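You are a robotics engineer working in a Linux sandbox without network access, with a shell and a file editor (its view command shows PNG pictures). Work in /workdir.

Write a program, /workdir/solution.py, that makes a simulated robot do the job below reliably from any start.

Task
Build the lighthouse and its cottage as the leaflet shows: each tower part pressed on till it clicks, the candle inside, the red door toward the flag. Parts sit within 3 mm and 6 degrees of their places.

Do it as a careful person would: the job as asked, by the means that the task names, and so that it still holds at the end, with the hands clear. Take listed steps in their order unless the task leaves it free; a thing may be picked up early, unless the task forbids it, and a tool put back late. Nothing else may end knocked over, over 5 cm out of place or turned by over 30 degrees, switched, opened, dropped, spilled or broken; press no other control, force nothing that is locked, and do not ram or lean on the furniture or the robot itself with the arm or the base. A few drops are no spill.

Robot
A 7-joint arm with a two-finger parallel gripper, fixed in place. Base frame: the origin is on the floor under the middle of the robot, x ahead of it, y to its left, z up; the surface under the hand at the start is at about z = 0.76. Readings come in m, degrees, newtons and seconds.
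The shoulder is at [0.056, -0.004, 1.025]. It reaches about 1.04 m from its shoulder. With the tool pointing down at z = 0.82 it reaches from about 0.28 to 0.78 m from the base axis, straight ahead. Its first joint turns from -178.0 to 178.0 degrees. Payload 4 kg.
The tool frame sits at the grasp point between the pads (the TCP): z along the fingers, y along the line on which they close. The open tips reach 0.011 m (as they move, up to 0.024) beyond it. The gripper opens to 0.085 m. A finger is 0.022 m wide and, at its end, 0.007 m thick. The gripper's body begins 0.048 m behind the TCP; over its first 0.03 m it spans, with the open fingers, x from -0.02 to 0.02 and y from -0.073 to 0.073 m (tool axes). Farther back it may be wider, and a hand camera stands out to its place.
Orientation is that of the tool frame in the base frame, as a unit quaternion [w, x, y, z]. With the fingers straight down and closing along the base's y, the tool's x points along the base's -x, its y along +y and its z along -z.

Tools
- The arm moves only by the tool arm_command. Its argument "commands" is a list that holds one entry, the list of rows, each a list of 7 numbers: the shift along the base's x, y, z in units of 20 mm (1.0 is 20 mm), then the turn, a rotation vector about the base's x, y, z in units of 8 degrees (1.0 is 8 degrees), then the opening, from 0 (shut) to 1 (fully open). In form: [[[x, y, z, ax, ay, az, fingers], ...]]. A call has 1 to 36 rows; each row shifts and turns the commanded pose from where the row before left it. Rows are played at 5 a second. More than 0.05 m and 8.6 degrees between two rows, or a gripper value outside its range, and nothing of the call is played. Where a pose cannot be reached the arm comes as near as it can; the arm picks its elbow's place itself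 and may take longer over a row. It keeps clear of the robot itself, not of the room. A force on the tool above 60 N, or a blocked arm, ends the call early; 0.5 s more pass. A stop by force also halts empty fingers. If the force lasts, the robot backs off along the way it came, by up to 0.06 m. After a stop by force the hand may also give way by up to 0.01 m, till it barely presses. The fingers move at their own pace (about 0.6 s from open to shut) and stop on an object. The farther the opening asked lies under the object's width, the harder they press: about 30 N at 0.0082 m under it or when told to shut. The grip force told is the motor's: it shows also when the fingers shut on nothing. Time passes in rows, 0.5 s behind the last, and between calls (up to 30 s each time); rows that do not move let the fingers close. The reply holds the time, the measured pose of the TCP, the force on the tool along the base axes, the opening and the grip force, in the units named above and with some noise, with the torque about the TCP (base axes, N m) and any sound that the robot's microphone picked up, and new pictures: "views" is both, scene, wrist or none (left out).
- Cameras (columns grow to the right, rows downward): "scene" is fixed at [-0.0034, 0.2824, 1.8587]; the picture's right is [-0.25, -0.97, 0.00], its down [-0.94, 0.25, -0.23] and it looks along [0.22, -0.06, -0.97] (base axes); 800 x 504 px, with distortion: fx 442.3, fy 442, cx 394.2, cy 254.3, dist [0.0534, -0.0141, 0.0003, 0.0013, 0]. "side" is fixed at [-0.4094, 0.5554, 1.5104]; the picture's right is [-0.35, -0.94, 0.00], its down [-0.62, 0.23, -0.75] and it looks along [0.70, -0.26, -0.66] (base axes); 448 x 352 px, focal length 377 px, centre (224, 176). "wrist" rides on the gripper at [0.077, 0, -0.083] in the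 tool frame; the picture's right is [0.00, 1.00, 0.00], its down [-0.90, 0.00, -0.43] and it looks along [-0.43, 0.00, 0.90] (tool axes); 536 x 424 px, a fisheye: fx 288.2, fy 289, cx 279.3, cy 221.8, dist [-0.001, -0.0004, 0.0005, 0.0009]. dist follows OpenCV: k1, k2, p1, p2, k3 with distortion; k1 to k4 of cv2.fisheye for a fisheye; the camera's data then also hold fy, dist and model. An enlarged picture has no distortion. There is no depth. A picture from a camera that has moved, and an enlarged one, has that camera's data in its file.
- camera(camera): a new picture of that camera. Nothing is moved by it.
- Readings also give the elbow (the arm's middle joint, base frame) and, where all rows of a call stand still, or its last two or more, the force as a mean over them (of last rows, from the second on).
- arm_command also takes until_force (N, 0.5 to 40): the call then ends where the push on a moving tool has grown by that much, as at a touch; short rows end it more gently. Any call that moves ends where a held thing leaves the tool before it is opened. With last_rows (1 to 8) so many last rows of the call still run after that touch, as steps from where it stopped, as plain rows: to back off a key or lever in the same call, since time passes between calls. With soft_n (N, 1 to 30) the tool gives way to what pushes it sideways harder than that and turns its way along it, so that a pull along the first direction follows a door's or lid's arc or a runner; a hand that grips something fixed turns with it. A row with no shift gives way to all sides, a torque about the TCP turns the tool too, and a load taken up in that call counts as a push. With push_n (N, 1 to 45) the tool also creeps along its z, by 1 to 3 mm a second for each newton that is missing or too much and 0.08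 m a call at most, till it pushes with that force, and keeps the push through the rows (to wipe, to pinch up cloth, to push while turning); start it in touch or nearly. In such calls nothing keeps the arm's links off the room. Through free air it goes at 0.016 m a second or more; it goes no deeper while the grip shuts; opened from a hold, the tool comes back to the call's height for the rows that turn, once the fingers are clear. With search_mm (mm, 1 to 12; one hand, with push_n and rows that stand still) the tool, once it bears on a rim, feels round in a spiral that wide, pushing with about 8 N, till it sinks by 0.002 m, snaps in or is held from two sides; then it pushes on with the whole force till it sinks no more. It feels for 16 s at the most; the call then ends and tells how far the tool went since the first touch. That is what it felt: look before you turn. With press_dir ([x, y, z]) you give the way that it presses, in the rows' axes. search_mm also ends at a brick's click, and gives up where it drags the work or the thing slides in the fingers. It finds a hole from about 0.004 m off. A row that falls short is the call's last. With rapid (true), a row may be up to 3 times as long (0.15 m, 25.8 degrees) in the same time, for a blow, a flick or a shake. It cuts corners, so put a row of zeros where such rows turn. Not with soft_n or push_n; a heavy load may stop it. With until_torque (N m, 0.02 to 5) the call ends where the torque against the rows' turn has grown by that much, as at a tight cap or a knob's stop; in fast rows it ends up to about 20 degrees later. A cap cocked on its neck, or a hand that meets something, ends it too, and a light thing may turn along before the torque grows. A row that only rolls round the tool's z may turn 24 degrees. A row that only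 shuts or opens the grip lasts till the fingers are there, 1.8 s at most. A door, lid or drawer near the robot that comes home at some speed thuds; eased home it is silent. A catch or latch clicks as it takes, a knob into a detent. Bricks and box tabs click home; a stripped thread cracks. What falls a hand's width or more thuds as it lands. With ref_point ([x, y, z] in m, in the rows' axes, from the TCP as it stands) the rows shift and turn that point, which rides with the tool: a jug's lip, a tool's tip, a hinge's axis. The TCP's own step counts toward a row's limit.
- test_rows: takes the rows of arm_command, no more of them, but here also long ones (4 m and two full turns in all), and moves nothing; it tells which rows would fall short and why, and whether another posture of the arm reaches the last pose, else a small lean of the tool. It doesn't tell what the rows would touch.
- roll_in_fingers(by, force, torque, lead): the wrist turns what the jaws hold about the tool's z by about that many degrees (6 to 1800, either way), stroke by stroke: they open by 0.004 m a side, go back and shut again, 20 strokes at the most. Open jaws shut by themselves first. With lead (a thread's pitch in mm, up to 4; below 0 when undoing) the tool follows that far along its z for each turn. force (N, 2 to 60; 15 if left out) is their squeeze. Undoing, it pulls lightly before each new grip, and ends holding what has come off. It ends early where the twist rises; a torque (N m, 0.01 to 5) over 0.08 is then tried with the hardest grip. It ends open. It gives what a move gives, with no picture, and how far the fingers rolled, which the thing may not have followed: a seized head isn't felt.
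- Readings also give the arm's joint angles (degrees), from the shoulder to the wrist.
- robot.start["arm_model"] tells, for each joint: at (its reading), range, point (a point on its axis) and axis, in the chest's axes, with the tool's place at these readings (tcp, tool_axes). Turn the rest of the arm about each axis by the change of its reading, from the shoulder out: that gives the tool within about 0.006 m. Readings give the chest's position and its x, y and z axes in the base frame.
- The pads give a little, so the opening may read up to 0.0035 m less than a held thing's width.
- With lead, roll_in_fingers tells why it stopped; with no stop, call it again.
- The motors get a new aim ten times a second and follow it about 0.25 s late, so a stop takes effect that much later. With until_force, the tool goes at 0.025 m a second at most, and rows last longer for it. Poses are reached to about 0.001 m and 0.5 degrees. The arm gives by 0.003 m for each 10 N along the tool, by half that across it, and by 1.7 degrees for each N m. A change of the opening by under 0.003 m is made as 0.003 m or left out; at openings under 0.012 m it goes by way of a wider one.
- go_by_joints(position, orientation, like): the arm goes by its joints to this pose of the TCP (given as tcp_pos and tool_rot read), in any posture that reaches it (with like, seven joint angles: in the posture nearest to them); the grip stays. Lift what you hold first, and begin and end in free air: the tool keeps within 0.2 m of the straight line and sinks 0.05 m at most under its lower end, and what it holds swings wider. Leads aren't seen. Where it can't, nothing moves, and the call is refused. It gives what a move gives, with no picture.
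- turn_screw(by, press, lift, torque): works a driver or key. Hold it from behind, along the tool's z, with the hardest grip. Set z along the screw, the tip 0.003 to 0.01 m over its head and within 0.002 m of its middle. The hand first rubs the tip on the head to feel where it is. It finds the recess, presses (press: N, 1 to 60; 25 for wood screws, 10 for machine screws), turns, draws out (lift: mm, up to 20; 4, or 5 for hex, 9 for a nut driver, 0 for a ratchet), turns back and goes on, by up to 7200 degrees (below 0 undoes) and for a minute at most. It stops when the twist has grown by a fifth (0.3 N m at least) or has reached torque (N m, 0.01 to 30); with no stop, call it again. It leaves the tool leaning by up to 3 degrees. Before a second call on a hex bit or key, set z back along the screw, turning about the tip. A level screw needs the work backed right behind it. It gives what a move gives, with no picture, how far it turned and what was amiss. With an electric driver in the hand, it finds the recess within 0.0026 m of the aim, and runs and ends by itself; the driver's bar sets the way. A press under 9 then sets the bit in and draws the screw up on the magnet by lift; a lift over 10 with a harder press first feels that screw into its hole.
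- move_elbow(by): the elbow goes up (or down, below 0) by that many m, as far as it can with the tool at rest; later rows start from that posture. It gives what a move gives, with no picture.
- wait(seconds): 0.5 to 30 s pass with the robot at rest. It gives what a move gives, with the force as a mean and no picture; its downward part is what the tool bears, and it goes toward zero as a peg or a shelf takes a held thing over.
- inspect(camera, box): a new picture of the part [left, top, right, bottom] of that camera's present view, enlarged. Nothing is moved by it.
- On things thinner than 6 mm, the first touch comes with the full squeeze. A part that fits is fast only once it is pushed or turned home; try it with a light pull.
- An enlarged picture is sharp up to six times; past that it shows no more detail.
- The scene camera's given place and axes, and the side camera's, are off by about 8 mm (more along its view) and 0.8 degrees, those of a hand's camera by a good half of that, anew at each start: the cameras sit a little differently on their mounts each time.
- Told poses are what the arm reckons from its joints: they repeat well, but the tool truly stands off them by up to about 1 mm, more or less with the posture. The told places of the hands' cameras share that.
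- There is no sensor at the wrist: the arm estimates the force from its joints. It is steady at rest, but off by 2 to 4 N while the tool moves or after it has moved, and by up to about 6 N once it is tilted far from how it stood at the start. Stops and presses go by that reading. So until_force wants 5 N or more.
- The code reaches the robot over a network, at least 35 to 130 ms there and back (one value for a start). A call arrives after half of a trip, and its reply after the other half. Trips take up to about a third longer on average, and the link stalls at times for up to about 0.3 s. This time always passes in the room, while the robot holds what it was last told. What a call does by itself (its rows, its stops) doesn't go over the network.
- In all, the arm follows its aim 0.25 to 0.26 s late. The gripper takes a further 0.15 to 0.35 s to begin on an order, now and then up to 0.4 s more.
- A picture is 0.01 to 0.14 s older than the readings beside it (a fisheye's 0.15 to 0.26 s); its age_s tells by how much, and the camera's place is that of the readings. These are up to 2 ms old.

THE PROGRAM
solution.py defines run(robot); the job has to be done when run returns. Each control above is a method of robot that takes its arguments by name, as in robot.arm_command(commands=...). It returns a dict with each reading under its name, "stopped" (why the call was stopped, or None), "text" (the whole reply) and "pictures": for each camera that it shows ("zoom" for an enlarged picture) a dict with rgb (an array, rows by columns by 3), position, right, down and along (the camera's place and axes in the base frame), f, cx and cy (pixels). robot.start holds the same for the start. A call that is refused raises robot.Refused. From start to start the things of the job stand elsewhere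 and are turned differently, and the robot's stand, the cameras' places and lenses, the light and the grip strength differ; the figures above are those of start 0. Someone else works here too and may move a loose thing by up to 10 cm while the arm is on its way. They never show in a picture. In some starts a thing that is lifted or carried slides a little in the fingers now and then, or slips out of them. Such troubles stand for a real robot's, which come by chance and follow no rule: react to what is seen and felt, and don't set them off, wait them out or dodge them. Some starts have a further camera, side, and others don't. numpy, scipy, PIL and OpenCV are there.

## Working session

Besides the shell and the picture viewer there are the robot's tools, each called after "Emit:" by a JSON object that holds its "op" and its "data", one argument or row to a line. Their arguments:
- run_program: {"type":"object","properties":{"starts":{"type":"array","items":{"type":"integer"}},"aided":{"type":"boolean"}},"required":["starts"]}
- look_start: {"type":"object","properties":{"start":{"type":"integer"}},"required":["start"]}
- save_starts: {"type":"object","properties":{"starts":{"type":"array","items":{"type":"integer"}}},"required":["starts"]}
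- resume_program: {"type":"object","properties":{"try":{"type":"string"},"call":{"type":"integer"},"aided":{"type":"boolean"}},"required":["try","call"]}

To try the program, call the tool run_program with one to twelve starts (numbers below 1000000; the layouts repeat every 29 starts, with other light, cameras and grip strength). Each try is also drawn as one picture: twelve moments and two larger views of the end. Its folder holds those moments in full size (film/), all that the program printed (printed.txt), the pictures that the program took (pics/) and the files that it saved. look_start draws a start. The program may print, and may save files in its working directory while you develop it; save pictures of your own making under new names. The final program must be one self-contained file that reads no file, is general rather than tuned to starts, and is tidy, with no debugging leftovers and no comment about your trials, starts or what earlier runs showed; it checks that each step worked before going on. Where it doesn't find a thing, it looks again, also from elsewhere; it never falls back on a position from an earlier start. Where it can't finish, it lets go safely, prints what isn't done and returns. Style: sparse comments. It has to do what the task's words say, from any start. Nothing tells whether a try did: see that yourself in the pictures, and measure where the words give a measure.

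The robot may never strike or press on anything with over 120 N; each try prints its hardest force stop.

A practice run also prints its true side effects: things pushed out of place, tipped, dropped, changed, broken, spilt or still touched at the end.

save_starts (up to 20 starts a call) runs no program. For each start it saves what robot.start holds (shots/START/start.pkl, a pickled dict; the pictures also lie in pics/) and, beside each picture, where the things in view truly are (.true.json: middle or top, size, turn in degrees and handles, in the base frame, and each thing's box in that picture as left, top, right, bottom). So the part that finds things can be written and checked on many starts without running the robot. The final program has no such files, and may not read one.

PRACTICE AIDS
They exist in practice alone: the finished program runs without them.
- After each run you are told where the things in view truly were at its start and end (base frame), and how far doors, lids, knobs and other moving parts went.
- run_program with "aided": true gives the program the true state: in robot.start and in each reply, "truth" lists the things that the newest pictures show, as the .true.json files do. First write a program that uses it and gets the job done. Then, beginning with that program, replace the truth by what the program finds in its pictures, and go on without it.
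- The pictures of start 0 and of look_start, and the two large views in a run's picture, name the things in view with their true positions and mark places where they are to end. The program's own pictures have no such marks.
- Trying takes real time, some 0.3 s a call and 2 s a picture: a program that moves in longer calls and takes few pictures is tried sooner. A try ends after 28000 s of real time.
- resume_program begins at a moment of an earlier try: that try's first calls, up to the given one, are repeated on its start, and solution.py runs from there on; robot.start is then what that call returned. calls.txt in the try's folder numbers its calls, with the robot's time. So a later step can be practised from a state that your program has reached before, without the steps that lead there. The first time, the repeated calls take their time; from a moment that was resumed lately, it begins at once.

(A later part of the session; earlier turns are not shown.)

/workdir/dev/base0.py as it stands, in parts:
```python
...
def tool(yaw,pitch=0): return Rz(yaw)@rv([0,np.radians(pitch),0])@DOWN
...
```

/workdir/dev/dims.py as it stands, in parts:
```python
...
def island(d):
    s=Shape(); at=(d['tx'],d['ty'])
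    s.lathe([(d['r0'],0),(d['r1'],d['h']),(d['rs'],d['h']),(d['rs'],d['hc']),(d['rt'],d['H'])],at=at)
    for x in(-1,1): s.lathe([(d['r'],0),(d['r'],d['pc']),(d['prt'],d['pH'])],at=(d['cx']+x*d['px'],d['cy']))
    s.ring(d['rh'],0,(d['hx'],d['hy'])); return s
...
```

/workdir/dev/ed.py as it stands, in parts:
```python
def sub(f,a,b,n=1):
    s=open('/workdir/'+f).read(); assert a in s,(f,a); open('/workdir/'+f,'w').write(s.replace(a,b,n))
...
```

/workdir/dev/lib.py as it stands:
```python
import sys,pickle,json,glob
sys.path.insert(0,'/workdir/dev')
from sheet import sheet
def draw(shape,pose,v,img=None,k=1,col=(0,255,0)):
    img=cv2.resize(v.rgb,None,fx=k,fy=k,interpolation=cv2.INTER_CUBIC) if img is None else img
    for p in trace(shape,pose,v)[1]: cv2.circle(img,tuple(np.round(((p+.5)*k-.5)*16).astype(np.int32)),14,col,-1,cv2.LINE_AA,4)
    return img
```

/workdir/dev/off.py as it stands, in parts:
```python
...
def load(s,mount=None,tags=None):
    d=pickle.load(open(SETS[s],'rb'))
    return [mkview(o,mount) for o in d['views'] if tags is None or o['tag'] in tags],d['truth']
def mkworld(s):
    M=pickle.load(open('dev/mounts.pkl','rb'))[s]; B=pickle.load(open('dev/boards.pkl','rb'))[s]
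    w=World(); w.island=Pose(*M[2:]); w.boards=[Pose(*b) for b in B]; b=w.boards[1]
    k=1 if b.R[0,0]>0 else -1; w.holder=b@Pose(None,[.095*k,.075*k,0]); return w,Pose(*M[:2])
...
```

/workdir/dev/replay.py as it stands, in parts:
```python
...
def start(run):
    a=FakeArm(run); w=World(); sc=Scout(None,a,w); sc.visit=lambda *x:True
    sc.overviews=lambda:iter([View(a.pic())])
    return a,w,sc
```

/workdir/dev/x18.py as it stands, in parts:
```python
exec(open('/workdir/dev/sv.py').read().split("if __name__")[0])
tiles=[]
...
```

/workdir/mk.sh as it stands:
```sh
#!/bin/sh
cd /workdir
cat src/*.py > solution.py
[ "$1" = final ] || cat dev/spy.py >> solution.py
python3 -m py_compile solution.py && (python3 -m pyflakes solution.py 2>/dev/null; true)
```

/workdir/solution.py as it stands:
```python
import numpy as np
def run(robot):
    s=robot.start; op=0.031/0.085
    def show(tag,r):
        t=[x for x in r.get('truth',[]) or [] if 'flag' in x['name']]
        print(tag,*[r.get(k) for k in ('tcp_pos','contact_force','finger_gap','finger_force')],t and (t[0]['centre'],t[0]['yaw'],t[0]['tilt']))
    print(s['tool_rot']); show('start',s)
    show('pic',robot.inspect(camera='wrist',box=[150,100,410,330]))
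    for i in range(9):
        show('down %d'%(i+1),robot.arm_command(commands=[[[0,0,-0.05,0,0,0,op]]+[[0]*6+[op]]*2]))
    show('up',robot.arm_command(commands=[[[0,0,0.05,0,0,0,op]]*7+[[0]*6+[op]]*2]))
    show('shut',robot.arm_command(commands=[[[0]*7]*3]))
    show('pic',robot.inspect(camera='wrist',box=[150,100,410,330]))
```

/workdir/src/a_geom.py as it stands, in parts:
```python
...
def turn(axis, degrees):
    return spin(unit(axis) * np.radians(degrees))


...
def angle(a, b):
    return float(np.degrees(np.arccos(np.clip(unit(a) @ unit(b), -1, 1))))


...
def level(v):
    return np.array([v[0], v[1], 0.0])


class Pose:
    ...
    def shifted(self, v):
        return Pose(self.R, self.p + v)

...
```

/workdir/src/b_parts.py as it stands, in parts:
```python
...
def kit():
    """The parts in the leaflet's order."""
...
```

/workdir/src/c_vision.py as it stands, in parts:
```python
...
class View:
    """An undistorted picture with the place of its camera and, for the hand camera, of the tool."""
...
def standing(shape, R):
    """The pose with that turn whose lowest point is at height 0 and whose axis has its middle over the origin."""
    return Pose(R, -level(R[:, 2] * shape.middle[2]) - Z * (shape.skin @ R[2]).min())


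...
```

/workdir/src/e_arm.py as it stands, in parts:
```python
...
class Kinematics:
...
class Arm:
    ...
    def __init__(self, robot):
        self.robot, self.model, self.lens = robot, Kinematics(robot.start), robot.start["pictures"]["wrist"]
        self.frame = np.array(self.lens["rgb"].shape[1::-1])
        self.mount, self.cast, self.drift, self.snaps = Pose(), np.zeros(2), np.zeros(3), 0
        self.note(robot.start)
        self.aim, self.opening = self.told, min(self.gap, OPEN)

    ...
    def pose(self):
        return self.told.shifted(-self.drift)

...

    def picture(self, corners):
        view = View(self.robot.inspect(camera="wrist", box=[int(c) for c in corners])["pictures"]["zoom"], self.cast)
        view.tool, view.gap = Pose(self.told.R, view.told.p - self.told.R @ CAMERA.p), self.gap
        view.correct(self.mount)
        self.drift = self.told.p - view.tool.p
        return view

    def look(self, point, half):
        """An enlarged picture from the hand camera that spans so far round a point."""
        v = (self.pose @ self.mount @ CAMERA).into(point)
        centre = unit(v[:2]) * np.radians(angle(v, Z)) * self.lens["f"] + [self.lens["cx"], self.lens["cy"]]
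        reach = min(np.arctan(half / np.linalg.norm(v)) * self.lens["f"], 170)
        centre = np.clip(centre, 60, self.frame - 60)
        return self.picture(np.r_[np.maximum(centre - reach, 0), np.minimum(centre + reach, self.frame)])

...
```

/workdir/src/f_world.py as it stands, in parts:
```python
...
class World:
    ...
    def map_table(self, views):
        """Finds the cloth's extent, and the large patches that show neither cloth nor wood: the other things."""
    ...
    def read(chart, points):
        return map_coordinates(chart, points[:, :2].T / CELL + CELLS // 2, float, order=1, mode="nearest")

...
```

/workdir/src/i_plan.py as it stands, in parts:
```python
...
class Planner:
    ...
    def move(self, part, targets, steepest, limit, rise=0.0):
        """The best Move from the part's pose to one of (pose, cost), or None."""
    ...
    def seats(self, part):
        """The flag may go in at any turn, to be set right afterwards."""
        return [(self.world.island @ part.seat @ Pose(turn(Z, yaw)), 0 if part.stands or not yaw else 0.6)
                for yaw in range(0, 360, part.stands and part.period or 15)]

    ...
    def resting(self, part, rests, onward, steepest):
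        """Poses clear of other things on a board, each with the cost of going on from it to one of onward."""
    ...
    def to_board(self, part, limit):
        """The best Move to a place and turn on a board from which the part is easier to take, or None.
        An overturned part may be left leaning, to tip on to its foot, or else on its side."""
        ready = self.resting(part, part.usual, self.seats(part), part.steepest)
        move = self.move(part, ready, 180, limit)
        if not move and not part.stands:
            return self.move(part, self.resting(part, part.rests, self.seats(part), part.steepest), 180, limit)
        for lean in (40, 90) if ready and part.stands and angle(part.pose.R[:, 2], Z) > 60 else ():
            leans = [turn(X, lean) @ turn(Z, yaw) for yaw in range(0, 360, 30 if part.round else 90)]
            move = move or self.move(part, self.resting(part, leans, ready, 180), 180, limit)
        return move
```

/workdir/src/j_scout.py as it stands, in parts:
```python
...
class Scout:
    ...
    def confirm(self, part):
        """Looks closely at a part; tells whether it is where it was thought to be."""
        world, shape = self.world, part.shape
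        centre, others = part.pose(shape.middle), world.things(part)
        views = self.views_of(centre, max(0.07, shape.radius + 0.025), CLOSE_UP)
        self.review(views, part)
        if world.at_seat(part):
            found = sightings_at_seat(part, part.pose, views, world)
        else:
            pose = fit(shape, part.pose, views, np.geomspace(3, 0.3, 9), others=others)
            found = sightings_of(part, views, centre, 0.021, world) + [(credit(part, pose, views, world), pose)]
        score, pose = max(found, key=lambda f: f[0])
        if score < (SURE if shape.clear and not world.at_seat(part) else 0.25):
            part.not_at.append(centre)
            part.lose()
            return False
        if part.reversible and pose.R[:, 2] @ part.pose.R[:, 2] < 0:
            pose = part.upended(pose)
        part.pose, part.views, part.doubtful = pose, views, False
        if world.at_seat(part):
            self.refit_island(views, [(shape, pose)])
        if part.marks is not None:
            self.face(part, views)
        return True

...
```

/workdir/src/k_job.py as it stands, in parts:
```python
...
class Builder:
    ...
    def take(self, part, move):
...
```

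```bash
cd /workdir && cat dev/ed.py && cat > /tmp/e.py <<'E'
import sys; sys.path.insert(0,'/workdir/dev')
from ed import *
f='src/e_arm.py'
sub(f,'''        self.mount, self.cast, self.drift, self.snaps = Pose(), np.zeros(2), np.zeros(3), 0
''','''        self.mount, self.cast, self.drift, self.snaps = Pose(), np.zeros(2), np.zeros(3), 0
        self.camera, self.offsets = CAMERA, 0.3 * np.eye(3, 7, 3)
''')
sub(f,'''    def picture(self, corners):
        view = View(self.robot.inspect(camera="wrist", box=[int(c) for c in corners])["pictures"]["zoom"], self.cast)
        view.tool, view.gap = Pose(self.told.R, view.told.p - self.told.R @ CAMERA.p), self.gap
''','''    def note_camera(self, position):
        """Tells the camera's place on the hand, which turns with the tool, from the small drift, which does not."""
        self.offsets = np.vstack([self.offsets, np.c_[self.told.R, np.eye(3), position - self.told.p]])
        self.camera = Pose(CAMERA.R, np.linalg.lstsq(self.offsets[:, :6], self.offsets[:, 6], rcond=None)[0][:3])

    def picture(self, corners):
        view = View(self.robot.inspect(camera="wrist", box=[int(c) for c in corners])["pictures"]["zoom"], self.cast)
        self.note_camera(view.told.p)
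        view.tool, view.gap = Pose(self.told.R, view.told.p - self.told.R @ self.camera.p), self.gap
''')
sub(f,"self.mount @ CAMERA).into","self.mount @ self.camera).into")
E
python3 /tmp/e.py && diff -r src src_bak11; grep -n "RESTAGED\|TROUBLE\|== roof" runs/062_start3026/printed.txt | head -8; awk '/== roof/{c++} c>=3 && c<=5' runs/062_start3026/printed.txt | cut -c1-190 | head -40
```

```text
def sub(f,a,b,n=1):
    s=open('/workdir/'+f).read(); assert a in s,(f,a); open('/workdir/'+f,'w').write(s.replace(a,b,n))
def between(f,a,b,new):
    s=open('/workdir/'+f).read(); i=s.index(a); j=s.index(b,i) if b else len(s); open('/workdir/'+f,'w').write(s[:i]+new+s[j:])
diff -r src/e_arm.py src_bak11/e_arm.py
91d90
<         self.camera, self.offsets = CAMERA, 0.3 * np.eye(3, 7, 3)
200,204d198
<     def note_camera(self, position):
<         """Tells the camera's place on the hand, which turns with the tool, from the small drift, which does not."""
<         self.offsets = np.vstack([self.offsets, np.c_[self.told.R, np.eye(3), position - self.told.p]])
<         self.camera = Pose(CAMERA.R, np.linalg.lstsq(self.offsets[:, :6], self.offsets[:, 6], rcond=None)[0][:3])
< 
207,208c201
<         self.note_camera(view.told.p)
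<         view.tool, view.gap = Pose(self.told.R, view.told.p - self.told.R @ self.camera.p), self.gap
---
>         view.tool, view.gap = Pose(self.told.R, view.told.p - self.told.R @ CAMERA.p), self.gap
215c208
<         v = (self.pose @ self.mount @ self.camera).into(point)
---
>         v = (self.pose @ self.mount @ CAMERA).into(point)
10:  53  106 TROUBLE in travel : the arm was stopped on its way
11:  53  106 TROUBLE in attempt : the arm was stopped on its way
26: 104  197  RESTAGED cottage
49: 162  285 TROUBLE in travel : the arm was stopped on its way
50: 162  285 TROUBLE in attempt : the arm was stopped on its way
83: 251  431 == roof
90: 271  460 TROUBLE in travel : the arm was stopped on its way
91: 271  460 TROUBLE in attempt : the arm was stopped on its way
 320  537 == roof
 322  545  UNTWIST [ 26.  21.   1.  59.  -0. 100.  -2.]
 328  553  confirm roof True d[1.3 1.4 0.7] tilt 142.1/142 yaw 60/-120.0 0.53
 328  553  to_seat NONE 0.0s
 328  553  to_board w60 pitch 120 tip [-0. -6. 14.] | tilt 22 roll -48 op 71 c0.15 | tilt 30 roll 71 op 78 c0.00 | 2.75 0.2s
 333  562  reach d[1.2 1.3 0.9] tilt 141.8/142 yaw 60/-120.0 tool err [ 0.2  0.7 -0.1] F [ 1.1 -0.1  1. ] q [ 10.  65.  -8.  48.  -8.  83. -42.]
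 334  564  took gap 60.1
 338  571  LITTER 0 [599.6 204.7 793. ]
 339  571  grasp change [-1.   0.1  0.6] [ 0.2  0.2 -0.1] 0.62 d[ 1.1  0.7 -0.1] tilt 90.2/91 yaw -180/0.0
 346  582    creep [ 1.8  0.4 -0. ] 0.4 F [ 0.7 -0.6  7.4]
 347  583    eased [2.  0.5 0.1] F [-1.4 -1.3  5.1]
 349  587  RESTAGED roof
 349  587 == roof
 355  594  confirm roof True d[0.8 1.7 0.2] tilt 142.7/142 yaw 180/0.0 0.50
 355  594  to_seat NONE 0.0s
 355  594  to_board w60 pitch 120 tip [-0. -5. 13.] | tilt 23 roll 69 op 78 c0.20 | tilt 30 roll 71 op 78 c0.00 | 2.83 0.3s
 362  609  reach d[0.7 1.8 0.5] tilt 142.2/142 yaw -180/0.0 tool err [0.1 0.4 0.1] F [0.3 1.2 0.4] q [30. 61. -7. 58. 25. 76. 47.]
 363  611  took gap 60.1
 367  616  LITTER 0 [599.6 204.6 793. ]
 368  616  grasp change [-1.7 -0.2 -0.1] [0.  0.4 0.2] 0.64 d[ 0.9  0.9 -0.6] tilt 89.9/90 yaw 180/0.0
 375  628    creep [ 1.5 -0.5 -0.3] 0.5 F [-1.1 -0.5  5.6]
 378  632  RESTAGED roof
 378  632 == roof
 384  640  confirm roof True d[0.5 1.5 0.1] tilt 142.7/142 yaw -180/0.0 0.48
 384  640  to_seat NONE 0.0s
 384  640  to_board w60 pitch 120 tip [-0. -5. 13.] | tilt 23 roll 70 op 78 c0.00 | tilt 30 roll 71 op 78 c0.00 | 2.62 0.3s
 392  656  reach d[0.4 1.5 0.7] tilt 141.3/142 yaw -180/0.0 tool err [-0.6 -0.2 -0.4] F [1.1 2.7 0.4] q [32. 60.  0. 60. 19. 73. 51.]
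 393  657  took gap 60.1
 397  662  LITTER 0 [599.6 204.6 793. ]
 398  662  grasp change [-1.9 -0.2  0.7] [ 0.2 -0.4  0.2] 0.62 d[ 0.2  0.7 -0.8] tilt 90.5/91 yaw 180/0.0
 405  673    creep [2.3 0.5 0.3] 0.3 F [-0.4  0.1  7.2]
 408  678  RESTAGED roof
```

```bash
cd /workdir && for d in runs/0[2-5]*_start*; do if [ -f $d/log.pkl ] && ! grep -q "dev: \|DROP" $d/solution.py; then n=$(grep -c "TROUBLE in attempt : \(it slipped\|the arm was stopped\|it sits askew\)" $d/printed.txt); echo "$d $n $(grep -A0 -B12 "TROUBLE in attempt : \(it slipped\|the arm was stopped\|it sits askew\)" $d/printed.txt | grep -o "== .*" | tr '\n' ' ')"; fi; done > /tmp/sl.txt; wc -l /tmp/sl.txt; awk '$2>0' /tmp/sl.txt | cut -c1-150; cat dev/drop.py
```

```text
81 /tmp/sl.txt
runs/022_start9 1 == small red storey 
runs/034_start68 1 == small red storey 
runs/035_start63 2 == cottage == flag == small white storey 
runs/039_start605 1 == gallery 
runs/041_start606 1 == gallery 
runs/041_start735 1 == flag 
runs/053_start2002 1 == small white storey 
runs/053_start2086 1 == cottage == flag 

_follow=Arm.follow
_D=dict(rng=None,done=set())
def _dropping(s,poses,pace=0.02,pressing=False,**k):
    b=_S['b']
    if _D['rng'] is None: _D['rng']=np.random.default_rng(int(abs(b.world.table+s.told.p[0]+s.lens['f'])*1e7)%100000)
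    if pace==0.036 and b.part and b.part.name not in _D['done'] and len(poses)>7:
        _D['done'].add(b.part.name); rng=_D['rng']
        if rng.random()<0.45:
            n=int(rng.integers(1,min(len(poses)-1,11))); _follow(s,poses[:n],pace)
            _say('DROPPING',b.part.name,n,len(poses),b.held_pose().p*1e3)
            s.grip(min(s.gap+.008,OPEN)); s.grip(0); return False
    return _follow(s,poses,pace,pressing,**k)
Arm.follow=_dropping
```

```bash
cd /workdir && awk '/== lantern/{c++} c>=1' runs/062_start3040/printed.txt | grep -v "^$" | grep -v "push\|creep\|eased\|grasp change\|island\|refit\|UNTWIST\|LITTER" | cut -c1-170 | head -70
```

```text
 597  943 == lantern
 603  953  confirm lantern True d[ 1.2  0.2 -0.2] tilt 179.7/0 yaw -0/-1.0 0.59
 603  953  to_seat NONE 0.0s
 603  953  to_board w42 pitch 135 tip [ 6. -4. 25.] | tilt 45 roll -1 op 60 c0.05 | tilt 45 roll -88 op 60 c0.00 | 3.14 0.5s
 610  964  reach d[ 1.1  0.3 -0.4] tilt 179.9/0 yaw -0/-1.0 tool err [-0.2 -0.2  0.4] F [ 1.3 -0.6 -1. ] q [ 30.  45.  -8. 124. -16. -34.  13.]
 611  966  took gap 41.7
 626  988  RESTAGED lantern
 626  988 == lantern
 632  999  confirm lantern True d[ 1.1  0.4 -0.3] tilt 90.0/90 yaw 31/-149.0 0.51
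 632  999  to_seat NONE 0.0s
 632  999  to_board w42 pitch 60 tip [ 0.  7. 19.] | tilt 30 roll -89 op 60 c0.01 | tilt 60 roll -102 op 60 c0.00 | 3.97 0.4s
 639 1012  reach d[ 1.   0.5 -0.3] tilt 90.3/90 yaw 31/-149.0 tool err [ 0.6  0.5 -0. ] F [-0.8  2.4  1.2] q [  59.   61.   26.   65.    7.   65. -107.]
 640 1014  took gap 40.9
 655 1037  RESTAGED lantern
 655 1037 == lantern
 662 1050  confirm lantern True d[1.3 0.7 0.1] tilt 0.4/180 yaw 1/135.0 0.57
 662 1050  to_seat w42 pitch 0 tip [ 0.  0. 16.] | tilt 0 roll 2 op 60 c0.00 | tilt 0 roll -7 op 60 c0.00 | 0.45 0.0s
 668 1059  reach d[ 1.5  0.8 -0.1] tilt 0.1/180 yaw 1/135.0 tool err [ 0.1 -0.2  0.3] F [-1.8  1.6  1.6] q [10. 55. -9. 63.  8. 62. -4.]
 669 1061  took gap 41.7
 681 1074  lined up [ 0.1 -0.5 11.1] 0.3 F [-0.2  1.6 -0.4]
 683 1078  slid True [ 0.2  0.3 -0.1] F [-1.3  0.8  5.8]
 686 1082 == lantern
 692 1090  confirm lantern True d[0.3 0.5 0.5] tilt 0.4/180 yaw -126/159.0 0.57 seat [0.2 0.4 0.4 0. ]
 692 1090  pressing tilt 0 roll 0 c0.00
 705 1110    stop: row 2: the held thing left the tool heard: None F [-0.5, 1.6, -0.6] gap 0.0308
 705 1110  press False 5
 705 1110 == lantern
 711 1118  confirm lantern True d[ 1.1 -0.1  0.6] tilt 0.2/180 yaw -126/159.0 0.57 seat [0.2 0.4 0.2 0. ]
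 711 1118  pressing tilt 0 roll 0 c0.00
 726 1141    stop: row 3: the held thing left the tool heard: None F [-0.7, 1.0, -0.2] gap 0.0308
 729 1145  MEND large white storey
 729 1145  pressing tilt 62 roll 99 c0.86
 744 1177  MEND large red storey
 744 1177  pressing tilt 62 roll 39 c0.26
 758 1204  MEND small white storey
 758 1204  pressing tilt 62 roll 23 c0.11
 774 1233  MEND small red storey
 774 1233  pressing tilt 72 roll 23 c0.21
 790 1269  MEND gallery
 790 1269  pressing tilt 62 roll -7 c0.10
 801 1289  press False 5
 801 1289 == lantern
 809 1304  confirm lantern True d[1.  0.3 0.6] tilt 0.5/180 yaw -126/158.0 0.58 seat [0.3 0.3 0.5 0. ]
 809 1304  pressing tilt 0 roll 0 c0.00
 827 1330    stop: row 3: the held thing left the tool heard: None F [-0.6, 1.7, 0.4] gap 0.0308
 830 1333  MEND large white storey
 830 1333  pressing tilt 62 roll 99 c0.87
 851 1374  MEND large red storey
 851 1374  pressing tilt 62 roll 38 c0.26
 866 1407  MEND small white storey
 866 1407  pressing tilt 62 roll 23 c0.11
 881 1434  MEND small red storey
 881 1434  pressing tilt 72 roll 23 c0.20
 897 1470  MEND gallery
 897 1470  pressing tilt 62 roll -7 c0.10
 914 1497  press False 5
 914 1497 == dome
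 922 1512  confirm dome True d[ 1.   0.6 -0.2] tilt 0.1/0 yaw -0/150.0 0.69
 922 1512  to_seat w51 pitch 0 tip [0. 0. 2.] | tilt 0 roll -5 op 69 c0.01 | tilt 0 roll -7 op 69 c0.00 | 1.05 0.1s
 929 1523  reach d[0.9 0.6 0. ] tilt 0.1/0 yaw -0/150.0 tool err [0.2 0.  0.4] F [-0.2  1.5  0.8] q [ 18.  46.  -7.  89.   8.  46. -14.]
 930 1525  took gap 51.2
 933 1530 DROPPING dome 9 12 [ 443.5  391.  1012.3]
 935 1534 TROUBLE in travel : the arm was stopped on its way
 935 1534 TROUBLE in attempt : the arm was stopped on its way
 939 1539 == dome
 948 1549  LOST dome
 948 1549  confirm dome False NO POSE 
 954 1556  scan 1.0 [443.6 391.1 769.5] ['dome']
 960 1566  confirm dome True d[ 0.6 -0.3  0.2] tilt 128.3/128 yaw 17/-37.0 0.54
 960 1566  to_seat NONE 0.0s
```

```bash
cd /workdir && grep -n "lantern" runs/062_start3040/printed.txt | cut -c1-200 | head -12; sed -n '/ 692 1090  pressing/,/ 711 1118  confirm/p' runs/062_start3040/printed.txt | cut -c1-170; grep "FINAL\|of 11" runs/062_start3040/printed.txt; grep -n "strayed\|upended" src/*.py
```

```text
5:  40   88  confirm lantern True d[1.1 0.1 0.2] tilt 179.7/0 yaw 0/-1.0 0.57
232: 597  943 == lantern
233: 603  953  confirm lantern True d[ 1.2  0.2 -0.2] tilt 179.7/0 yaw -0/-1.0 0.59
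241: 626  988  RESTAGED lantern
242: 626  988 == lantern
243: 632  999  confirm lantern True d[ 1.1  0.4 -0.3] tilt 90.0/90 yaw 31/-149.0 0.51
251: 655 1037  RESTAGED lantern
252: 655 1037 == lantern
253: 662 1050  confirm lantern True d[1.3 0.7 0.1] tilt 0.4/180 yaw 1/135.0 0.57
263: 686 1082 == lantern
265: 692 1090  confirm lantern True d[0.3 0.5 0.5] tilt 0.4/180 yaw -126/159.0 0.57 seat [0.2 0.4 0.4 0. ]
275: 705 1110 == lantern
 692 1090  pressing tilt 0 roll 0 c0.00
 698 1101    creep [ 0.3  0.7 -0.4] 0.1 F [-1.6  0.   7.2]
 699 1103    push 20 [ 0.3  0.7 -0.4] -> [-0.3  0.2 -0.7] 0.1 F [ 0.1  0.7 17.8] gap 31.1
 700 1104    push 25 [-0.3  0.2 -0.7] -> [-0.2  0.4 -0.9] 0.2 F [ 0.   0.5 22.3] gap 31.6
 701 1105    push 30 [-0.2  0.4 -0.9] -> [-0.2  0.9 -0.8] 0.4 F [-0.2  1.  26.1] gap 31.9
 702 1107    push 35 [-0.2  0.9 -0.8] -> [-0.   0.7 -0.9] 0.3 F [-0.3  1.  30. ] gap 32.5
 703 1108    push 40 [-0.   0.7 -0.9] -> [-0.3  0.5 -1. ] 0.3 F [ 0.2  1.6 34.8] gap 32.8
 705 1110    stop: row 2: the held thing left the tool heard: None F [-0.5, 1.6, -0.6] gap 0.0308
 705 1110  press False 5
 705 1110 == lantern
 711 1118   refit True [-0.   0.  -0.1] 0.3
 711 1118  confirm lantern True d[ 1.1 -0.1  0.6] tilt 0.2/180 yaw -126/159.0 0.57 seat [0.2 0.4 0.2 0. ]
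11 of 11 parts are in place and 5 joints have clicked.
1252 2084 FINAL cot 0/-0/0/0 fla 2/-1/0/2 roo 0/0/0/1 lws 1/-1/0/0 lrs 1/0/0/0 sws 1/0/0/-2 srs 1/0/0/0 gal 1/1/0/0 can 1/0/0/0 lan 1/-0/180/0 dom 1/-1/0/0
src/b_parts.py:100:        self.placed = self.staged = self.clicked = self.handled = self.strayed = self.doubtful = False
src/b_parts.py:107:    def upended(self, pose):
src/j_scout.py:199:            pose = part.upended(pose)
src/j_scout.py:225:            part.strayed = True
src/k_job.py:280:            if part.reversible and part.strayed and not part.clicked:
src/k_job.py:282:                part.pose = part.upended(part.pose)
```

```bash
cd /workdir && cat > /tmp/e.py <<'E'
import sys; sys.path.insert(0,'/workdir/dev')
from ed import *
f='src/j_scout.py'
sub(f,'''        if part.reversible and pose.R[:, 2] @ part.pose.R[:, 2] < 0:
''','''        # a part whose ends look alike is upright, unless the hand is known to have left it otherwise
        if part.reversible and pose.R[:, 2] @ (0.5 * Z + part.handled * part.pose.R[:, 2]) < 0:
''')
E
python3 /tmp/e.py; ls dev; grep -l "Planner(" dev/*.py; head -40 $(grep -l "Planner(" dev/*.py | head -1)
```

```text
al.py
b0.py
ba.py
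ba2.py
base0.py
blind.py
block.py
boards.pkl
c1.py
c2.py
c3.py
c4.py
c5.py
c6.py
c7.py
c8.py
cam.py
chk.py
dims.py
drop.py
drop2.py
e1.py
e2.py
e3.py
e4.py
ed.py
exp.sh
fix2.pkl
g1.py
g2.py
g3.py
g4.py
g5.py
g6.py
g7.py
g8.py
g9.py
hue.pkl
hue.py
k1.py
lib.py
log.sh
ls.py
margins.py
mounts.pkl
off.py
p1.py
p2.py
p3.py
p4.py
p5.py
replay.py
res.py
rv.py
rv2.py
rz.py
rz2.py
s1.py
seen.pkl
sheet.py
slid.py
spy.py
stock0.pkl
stock10.pkl
stock11.pkl
stock13.pkl
stock14.pkl
stock16.pkl
stock19.pkl
stock3.pkl
stock6.pkl
stock9.pkl
sum.py
sv.py
sv2.py
t1.py
v.py
v2.py
vis0.py
x1.py
x10.py
x11.py
x12.py
x13.py
x14.py
x15.py
x16.py
x17.py
x18.py
x2.py
x3.py
x4.py
x5.py
x6.py
x7.py
x8.py
x9.py
dev/p1.py
dev/p2.py
dev/p3.py
dev/p4.py
dev/p5.py
exec(open('/workdir/dev/off.py').read())
def desc(m,pose):
    if not m: return 'NONE'
    f=lambda s:'tilt %.0f roll %.0f op %.0f c%.2f'%(angle(s.tool.R[:,2],-Z),roll_of(s.tool),s.opening*1e3,s.cost)
    tip=m.grasp(Z*tip_reach(m.width))
    return 'w%.0f pitch %.0f tip %s | %s | %s | %.2f'%(m.width*1e3,angle(m.grasp.R[:,2],-Z),(tip*1e3).round(),f(m.take),f(m.leave),m.cost)
for s in [int(a) for a in sys.argv[1:]]:
    w,m=mkworld(s); V,T=load(s,m); w.map_table([v for v in V if v.tag in('wide','tower board','cottage board')])
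    f=f'dev/stock{s}.pkl'
    if not os.path.exists(f):
        take_stock(w.parts,[([v for v in V if v.tag==n],b.p,.23) for n,b in zip(('tower board','cottage board'),w.boards)],w)
        for p in w.parts:
            vs=[v for v in V if v.tag==tname(p)][:2]
            if vs: p.pose=sightings_of(p,vs,p.pose(p.shape.middle),.021,w)[0][1]
        print(' '.join('%s %.0f'%(p.name[:7],1e3*np.linalg.norm(p.pose(p.shape.middle)-T[tname(p)]['centre'])) for p in w.parts))
        pickle.dump([(p.pose.R,p.pose.p) for p in w.parts],open(f,'wb'))
    for p,q in zip(w.parts,pickle.load(open(f,'rb'))): p.pose=Pose(*q)
    del V
    pl=Planner(w,Kinematics(pickle.load(open(f'shots/{s}/start.pkl','rb')))); print('==',s)
    for p in w.parts:
        for k in range(3):
            t0=time.time(); mv=pl.to_seat(p,(4 if p.stands else 5.5) if k==0 else 10); t1=time.time()
            if mv is None or mv.cost>2 or t1-t0>3 or k: print('%-13s T%.0f'%(p.name[:13],angle(p.pose.R[:,2],Z)),desc(mv,p.pose),'%.1fs'%(t1-t0),flush=True)
            if mv: break
            mv=pl.to_board(p,14); print('   stage',desc(mv,p.pose),'%.1fs'%(time.time()-t1),flush=True)
            if not mv: break
            p.pose=mv.target
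        p.placed=True; p.pose=w.island@p.seat
```

```bash
cd /workdir && cat dev/off.py | head -30; cat dev/p5.py | head -40
```

```text
import glob,sys,pickle,time,json,os
os.chdir('/workdir')
for f in sorted(glob.glob('src/*.py')): exec(compile(open(f).read(),f,'exec'))
exec(open('dev/lib.py').read())
np.set_printoptions(precision=2,suppress=True,linewidth=200)
NAMES={'cottage':'white cottage','flag':'yellow flag pole','roof':'blue cottage roof','gallery':'blue gallery','candle':'battery candle','lantern':'clear lantern','dome':'red dome'}
def tname(p): return NAMES.get(p.name,p.name)
SETS={int(p.split('start')[1].split('/')[0]):p for p in sorted(glob.glob('runs/00[89]_start*/views.pkl'))}
def mkview(o,mount=None):
    v=View(o['pic']); v.tag=o.get('tag')
    if o['kw']['camera']=='wrist':
        R=o['told'][0]; v.tool=Pose(R,v.told.p-R@CAMERA.p); v.gap=o['gap']
        if mount is not None: v.correct(mount)
    return v
def load(s,mount=None,tags=None):
    d=pickle.load(open(SETS[s],'rb'))
    return [mkview(o,mount) for o in d['views'] if tags is None or o['tag'] in tags],d['truth']
def mkworld(s):
    M=pickle.load(open('dev/mounts.pkl','rb'))[s]; B=pickle.load(open('dev/boards.pkl','rb'))[s]
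    w=World(); w.island=Pose(*M[2:]); w.boards=[Pose(*b) for b in B]; b=w.boards[1]
    k=1 if b.R[0,0]>0 else -1; w.holder=b@Pose(None,[.095*k,.075*k,0]); return w,Pose(*M[:2])
def runviews(run,ns=None):
    from PIL import Image
    r=glob.glob(f'runs/{run}')[0]; d=pickle.load(open(r+'/log.pkl','rb')); m=Pose(*d['mount']) if d['mount'] else None; out={}
    files=sorted(glob.glob(r+'/pics/*_zoom.png'),key=lambda f:int(f.split('/')[-1].split('_')[0]))
    for o,fn in zip(d['log'],files):
        if ns is None or o['n'] in ns:
            o['pic']['rgb']=np.array(Image.open(fn).convert('RGB')); v=mkview(o,m); v.T={t['name']:t for t in o['truth'] or []}; v.who=o['who']; out[o['n']]=v
    return out
exec(open('/workdir/dev/p1.py').read().split('for s in [')[0])
s=int(sys.argv[1])
w,m=mkworld(s); V,T=load(s,m); w.map_table([v for v in V if v.tag in('wide','tower board','cottage board')]); del V
for p,q in zip(w.parts,pickle.load(open(f'dev/stock{s}.pkl','rb'))): p.pose=Pose(*q)
pl=Planner(w,Kinematics(pickle.load(open(f'shots/{s}/start.pkl','rb')))); rng=np.random.default_rng(s)
for p in w.parts:
    home=p.pose
    todo=[(R,None) for R in p.rests[1:]]*2 if p.stands else []
    if p.reversible: todo.append((None,p.upended(w.island@p.seat)))
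    for R,pose in todo:
        p.pose=pose or standing(p.shape,turn(Z,rng.uniform(0,360))@R).shifted(level(home.p)+Z*.769); out=[]; t0=time.time()
        for k in range(4):
            a=angle(p.pose.R[:,2],Z); out.append('%.0f'%a)
            if 30<a<42 : p.pose=standing(p.shape,swing(p.pose.R[:,2],Z)@p.pose.R).shifted(level(p.pose(p.shape.middle))+Z*.769)
            if mv:=pl.to_seat(p,4 if not k else 10): out.append('SEAT'); break
            if not (mv:=pl.to_board(p,14) or pl.to_board(p,24)): out.append('STUCK'); break
            out.append('(%.0f,%.0f c%.1f)'%(angle(mv.take.tool.R[:,2],-Z),angle(mv.leave.tool.R[:,2],-Z),mv.cost)); p.pose=mv.target
        print(s,p.name[:13],*out,'%.0fs'%(time.time()-t0),flush=True)
    p.placed=True; p.pose=w.island@p.seat
```

```bash
cd /workdir && cat > dev/p6.py <<'E'
exec(open('/workdir/dev/p1.py').read().split('for s in [')[0])
for s in map(int,sys.argv[1:]):
  w,m=mkworld(s); V,T=load(s,m); w.map_table([v for v in V if v.tag in('wide','tower board','cottage board')]); del V
  for p,q in zip(w.parts,pickle.load(open(f'dev/stock{s}.pkl','rb'))): p.pose=Pose(*q)
  pl=Planner(w,Kinematics(pickle.load(open(f'shots/{s}/start.pkl','rb')))); rng=np.random.default_rng(s)
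  for p in w.parts:
    home=p.pose
    if p.name=='roof':
      for yaw in (0,45,90,135):
        p.pose=standing(p.shape,turn(Z,yaw)@p.rests[1]).shifted(level(home.p)+Z*.769); out=[]
        ready=pl.resting(p,p.usual,pl.seats(p),p.steepest)
        for lean,yaws in ((40,range(0,360,90)),(55,(0,180)),(90,(0,180)),(90,(90,270))):
            mv=pl.move(p,pl.resting(p,[turn(X,lean)@turn(Z,y) for y in yaws],ready,180),180,14)
            out.append('%d%s: '%(lean,list(yaws)[:1])+('(%.0f,%.0f w%.0f c%.1f)'%(angle(mv.take.tool.R[:,2],-Z),angle(mv.leave.tool.R[:,2],-Z),mv.width*1e3,mv.cost) if mv else 'NONE'))
        print(s,yaw,*out,flush=True)
    p.placed=True; p.pose=w.island@p.seat
E
export OMP_NUM_THREADS=1; (python3 dev/p6.py 0 10 > /tmp/a.txt 2>&1 & python3 dev/p6.py 3 14 > /tmp/b.txt 2>&1; wait); cat /tmp/a.txt /tmp/b.txt
```

```text
0 0 40[0]: (52,50 w60 c4.1) 55[0]: (37,50 w60 c3.6) 90[0]: (22,30 w60 c2.2) 90[90]: NONE
0 45 40[0]: NONE 55[0]: (22,65 w60 c4.0) 90[0]: (22,30 w60 c2.2) 90[90]: NONE
0 90 40[0]: NONE 55[0]: (22,65 w60 c4.0) 90[0]: (22,30 w60 c2.2) 90[90]: (56,45 w44 c7.9)
0 135 40[0]: NONE 55[0]: (22,65 w60 c3.9) 90[0]: (22,30 w60 c2.2) 90[90]: (47,60 w44 c8.0)
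10 0 40[0]: (52,50 w60 c5.4) 55[0]: (52,35 w60 c4.6) 90[0]: (37,15 w60 c2.4) 90[90]: NONE
10 45 40[0]: NONE 55[0]: NONE 90[0]: (7,45 w60 c3.7) 90[90]: NONE
10 90 40[0]: NONE 55[0]: NONE 90[0]: (7,45 w60 c4.0) 90[90]: NONE
10 135 40[0]: NONE 55[0]: NONE 90[0]: (7,45 w60 c3.9) 90[90]: NONE
3 0 40[0]: (52,50 w60 c4.1) 55[0]: (37,50 w60 c3.5) 90[0]: (22,30 w60 c2.2) 90[90]: NONE
3 45 40[0]: NONE 55[0]: NONE 90[0]: (7,45 w60 c2.4) 90[90]: NONE
3 90 40[0]: NONE 55[0]: NONE 90[0]: (7,45 w60 c2.4) 90[90]: NONE
3 135 40[0]: NONE 55[0]: NONE 90[0]: (7,45 w60 c2.4) 90[90]: (56,45 w44 c8.4)
14 0 40[0]: (52,50 w60 c4.1) 55[0]: (37,50 w60 c3.6) 90[0]: (22,30 w60 c2.2) 90[90]: NONE
14 45 40[0]: (37,65 w60 c4.9) 55[0]: (37,50 w60 c3.7) 90[0]: (22,30 w60 c2.1) 90[90]: NONE
14 90 40[0]: NONE 55[0]: (22,65 w60 c4.2) 90[0]: (22,30 w60 c2.1) 90[90]: NONE
14 135 40[0]: NONE 55[0]: (22,65 w60 c4.2) 90[0]: (22,30 w60 c2.2) 90[90]: NONE
```

```bash
cd /workdir && cat > /tmp/e.py <<'E'
import sys; sys.path.insert(0,'/workdir/dev')
from ed import *
f='src/b_parts.py'
sub(f,'''    def upended(self, pose):''','''    def leans(self):
        """The tilts at which it may be let go: two from which it tips on to its foot, then on its side."""
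        skin = self.shape.skin
        balance = np.degrees(np.arctan2(skin[skin[:, 2] < MM, 1].max(), skin[:, 2].mean()))
        return sorted({40, max(40, int(balance) - 12), 90})

    def upended(self, pose):''')
f='src/i_plan.py'
sub(f,"for lean in (40, 90) if ready","for lean in part.leans() if ready")
E
python3 /tmp/e.py; cat > /tmp/t.py <<'E'
exec(open('/workdir/dev/off.py').read())
for p in kit(): print(p.name,p.leans())
E
python3 /tmp/t.py; ./mk.sh
```

```text
cottage [40, 90]
flag [40, 90]
roof [40, 55, 90]
large white storey [40, 44, 90]
large red storey [40, 42, 90]
small white storey [40, 90]
small red storey [40, 90]
gallery [40, 48, 90]
candle [40, 90]
lantern [40, 90]
dome [40, 54, 90]
```

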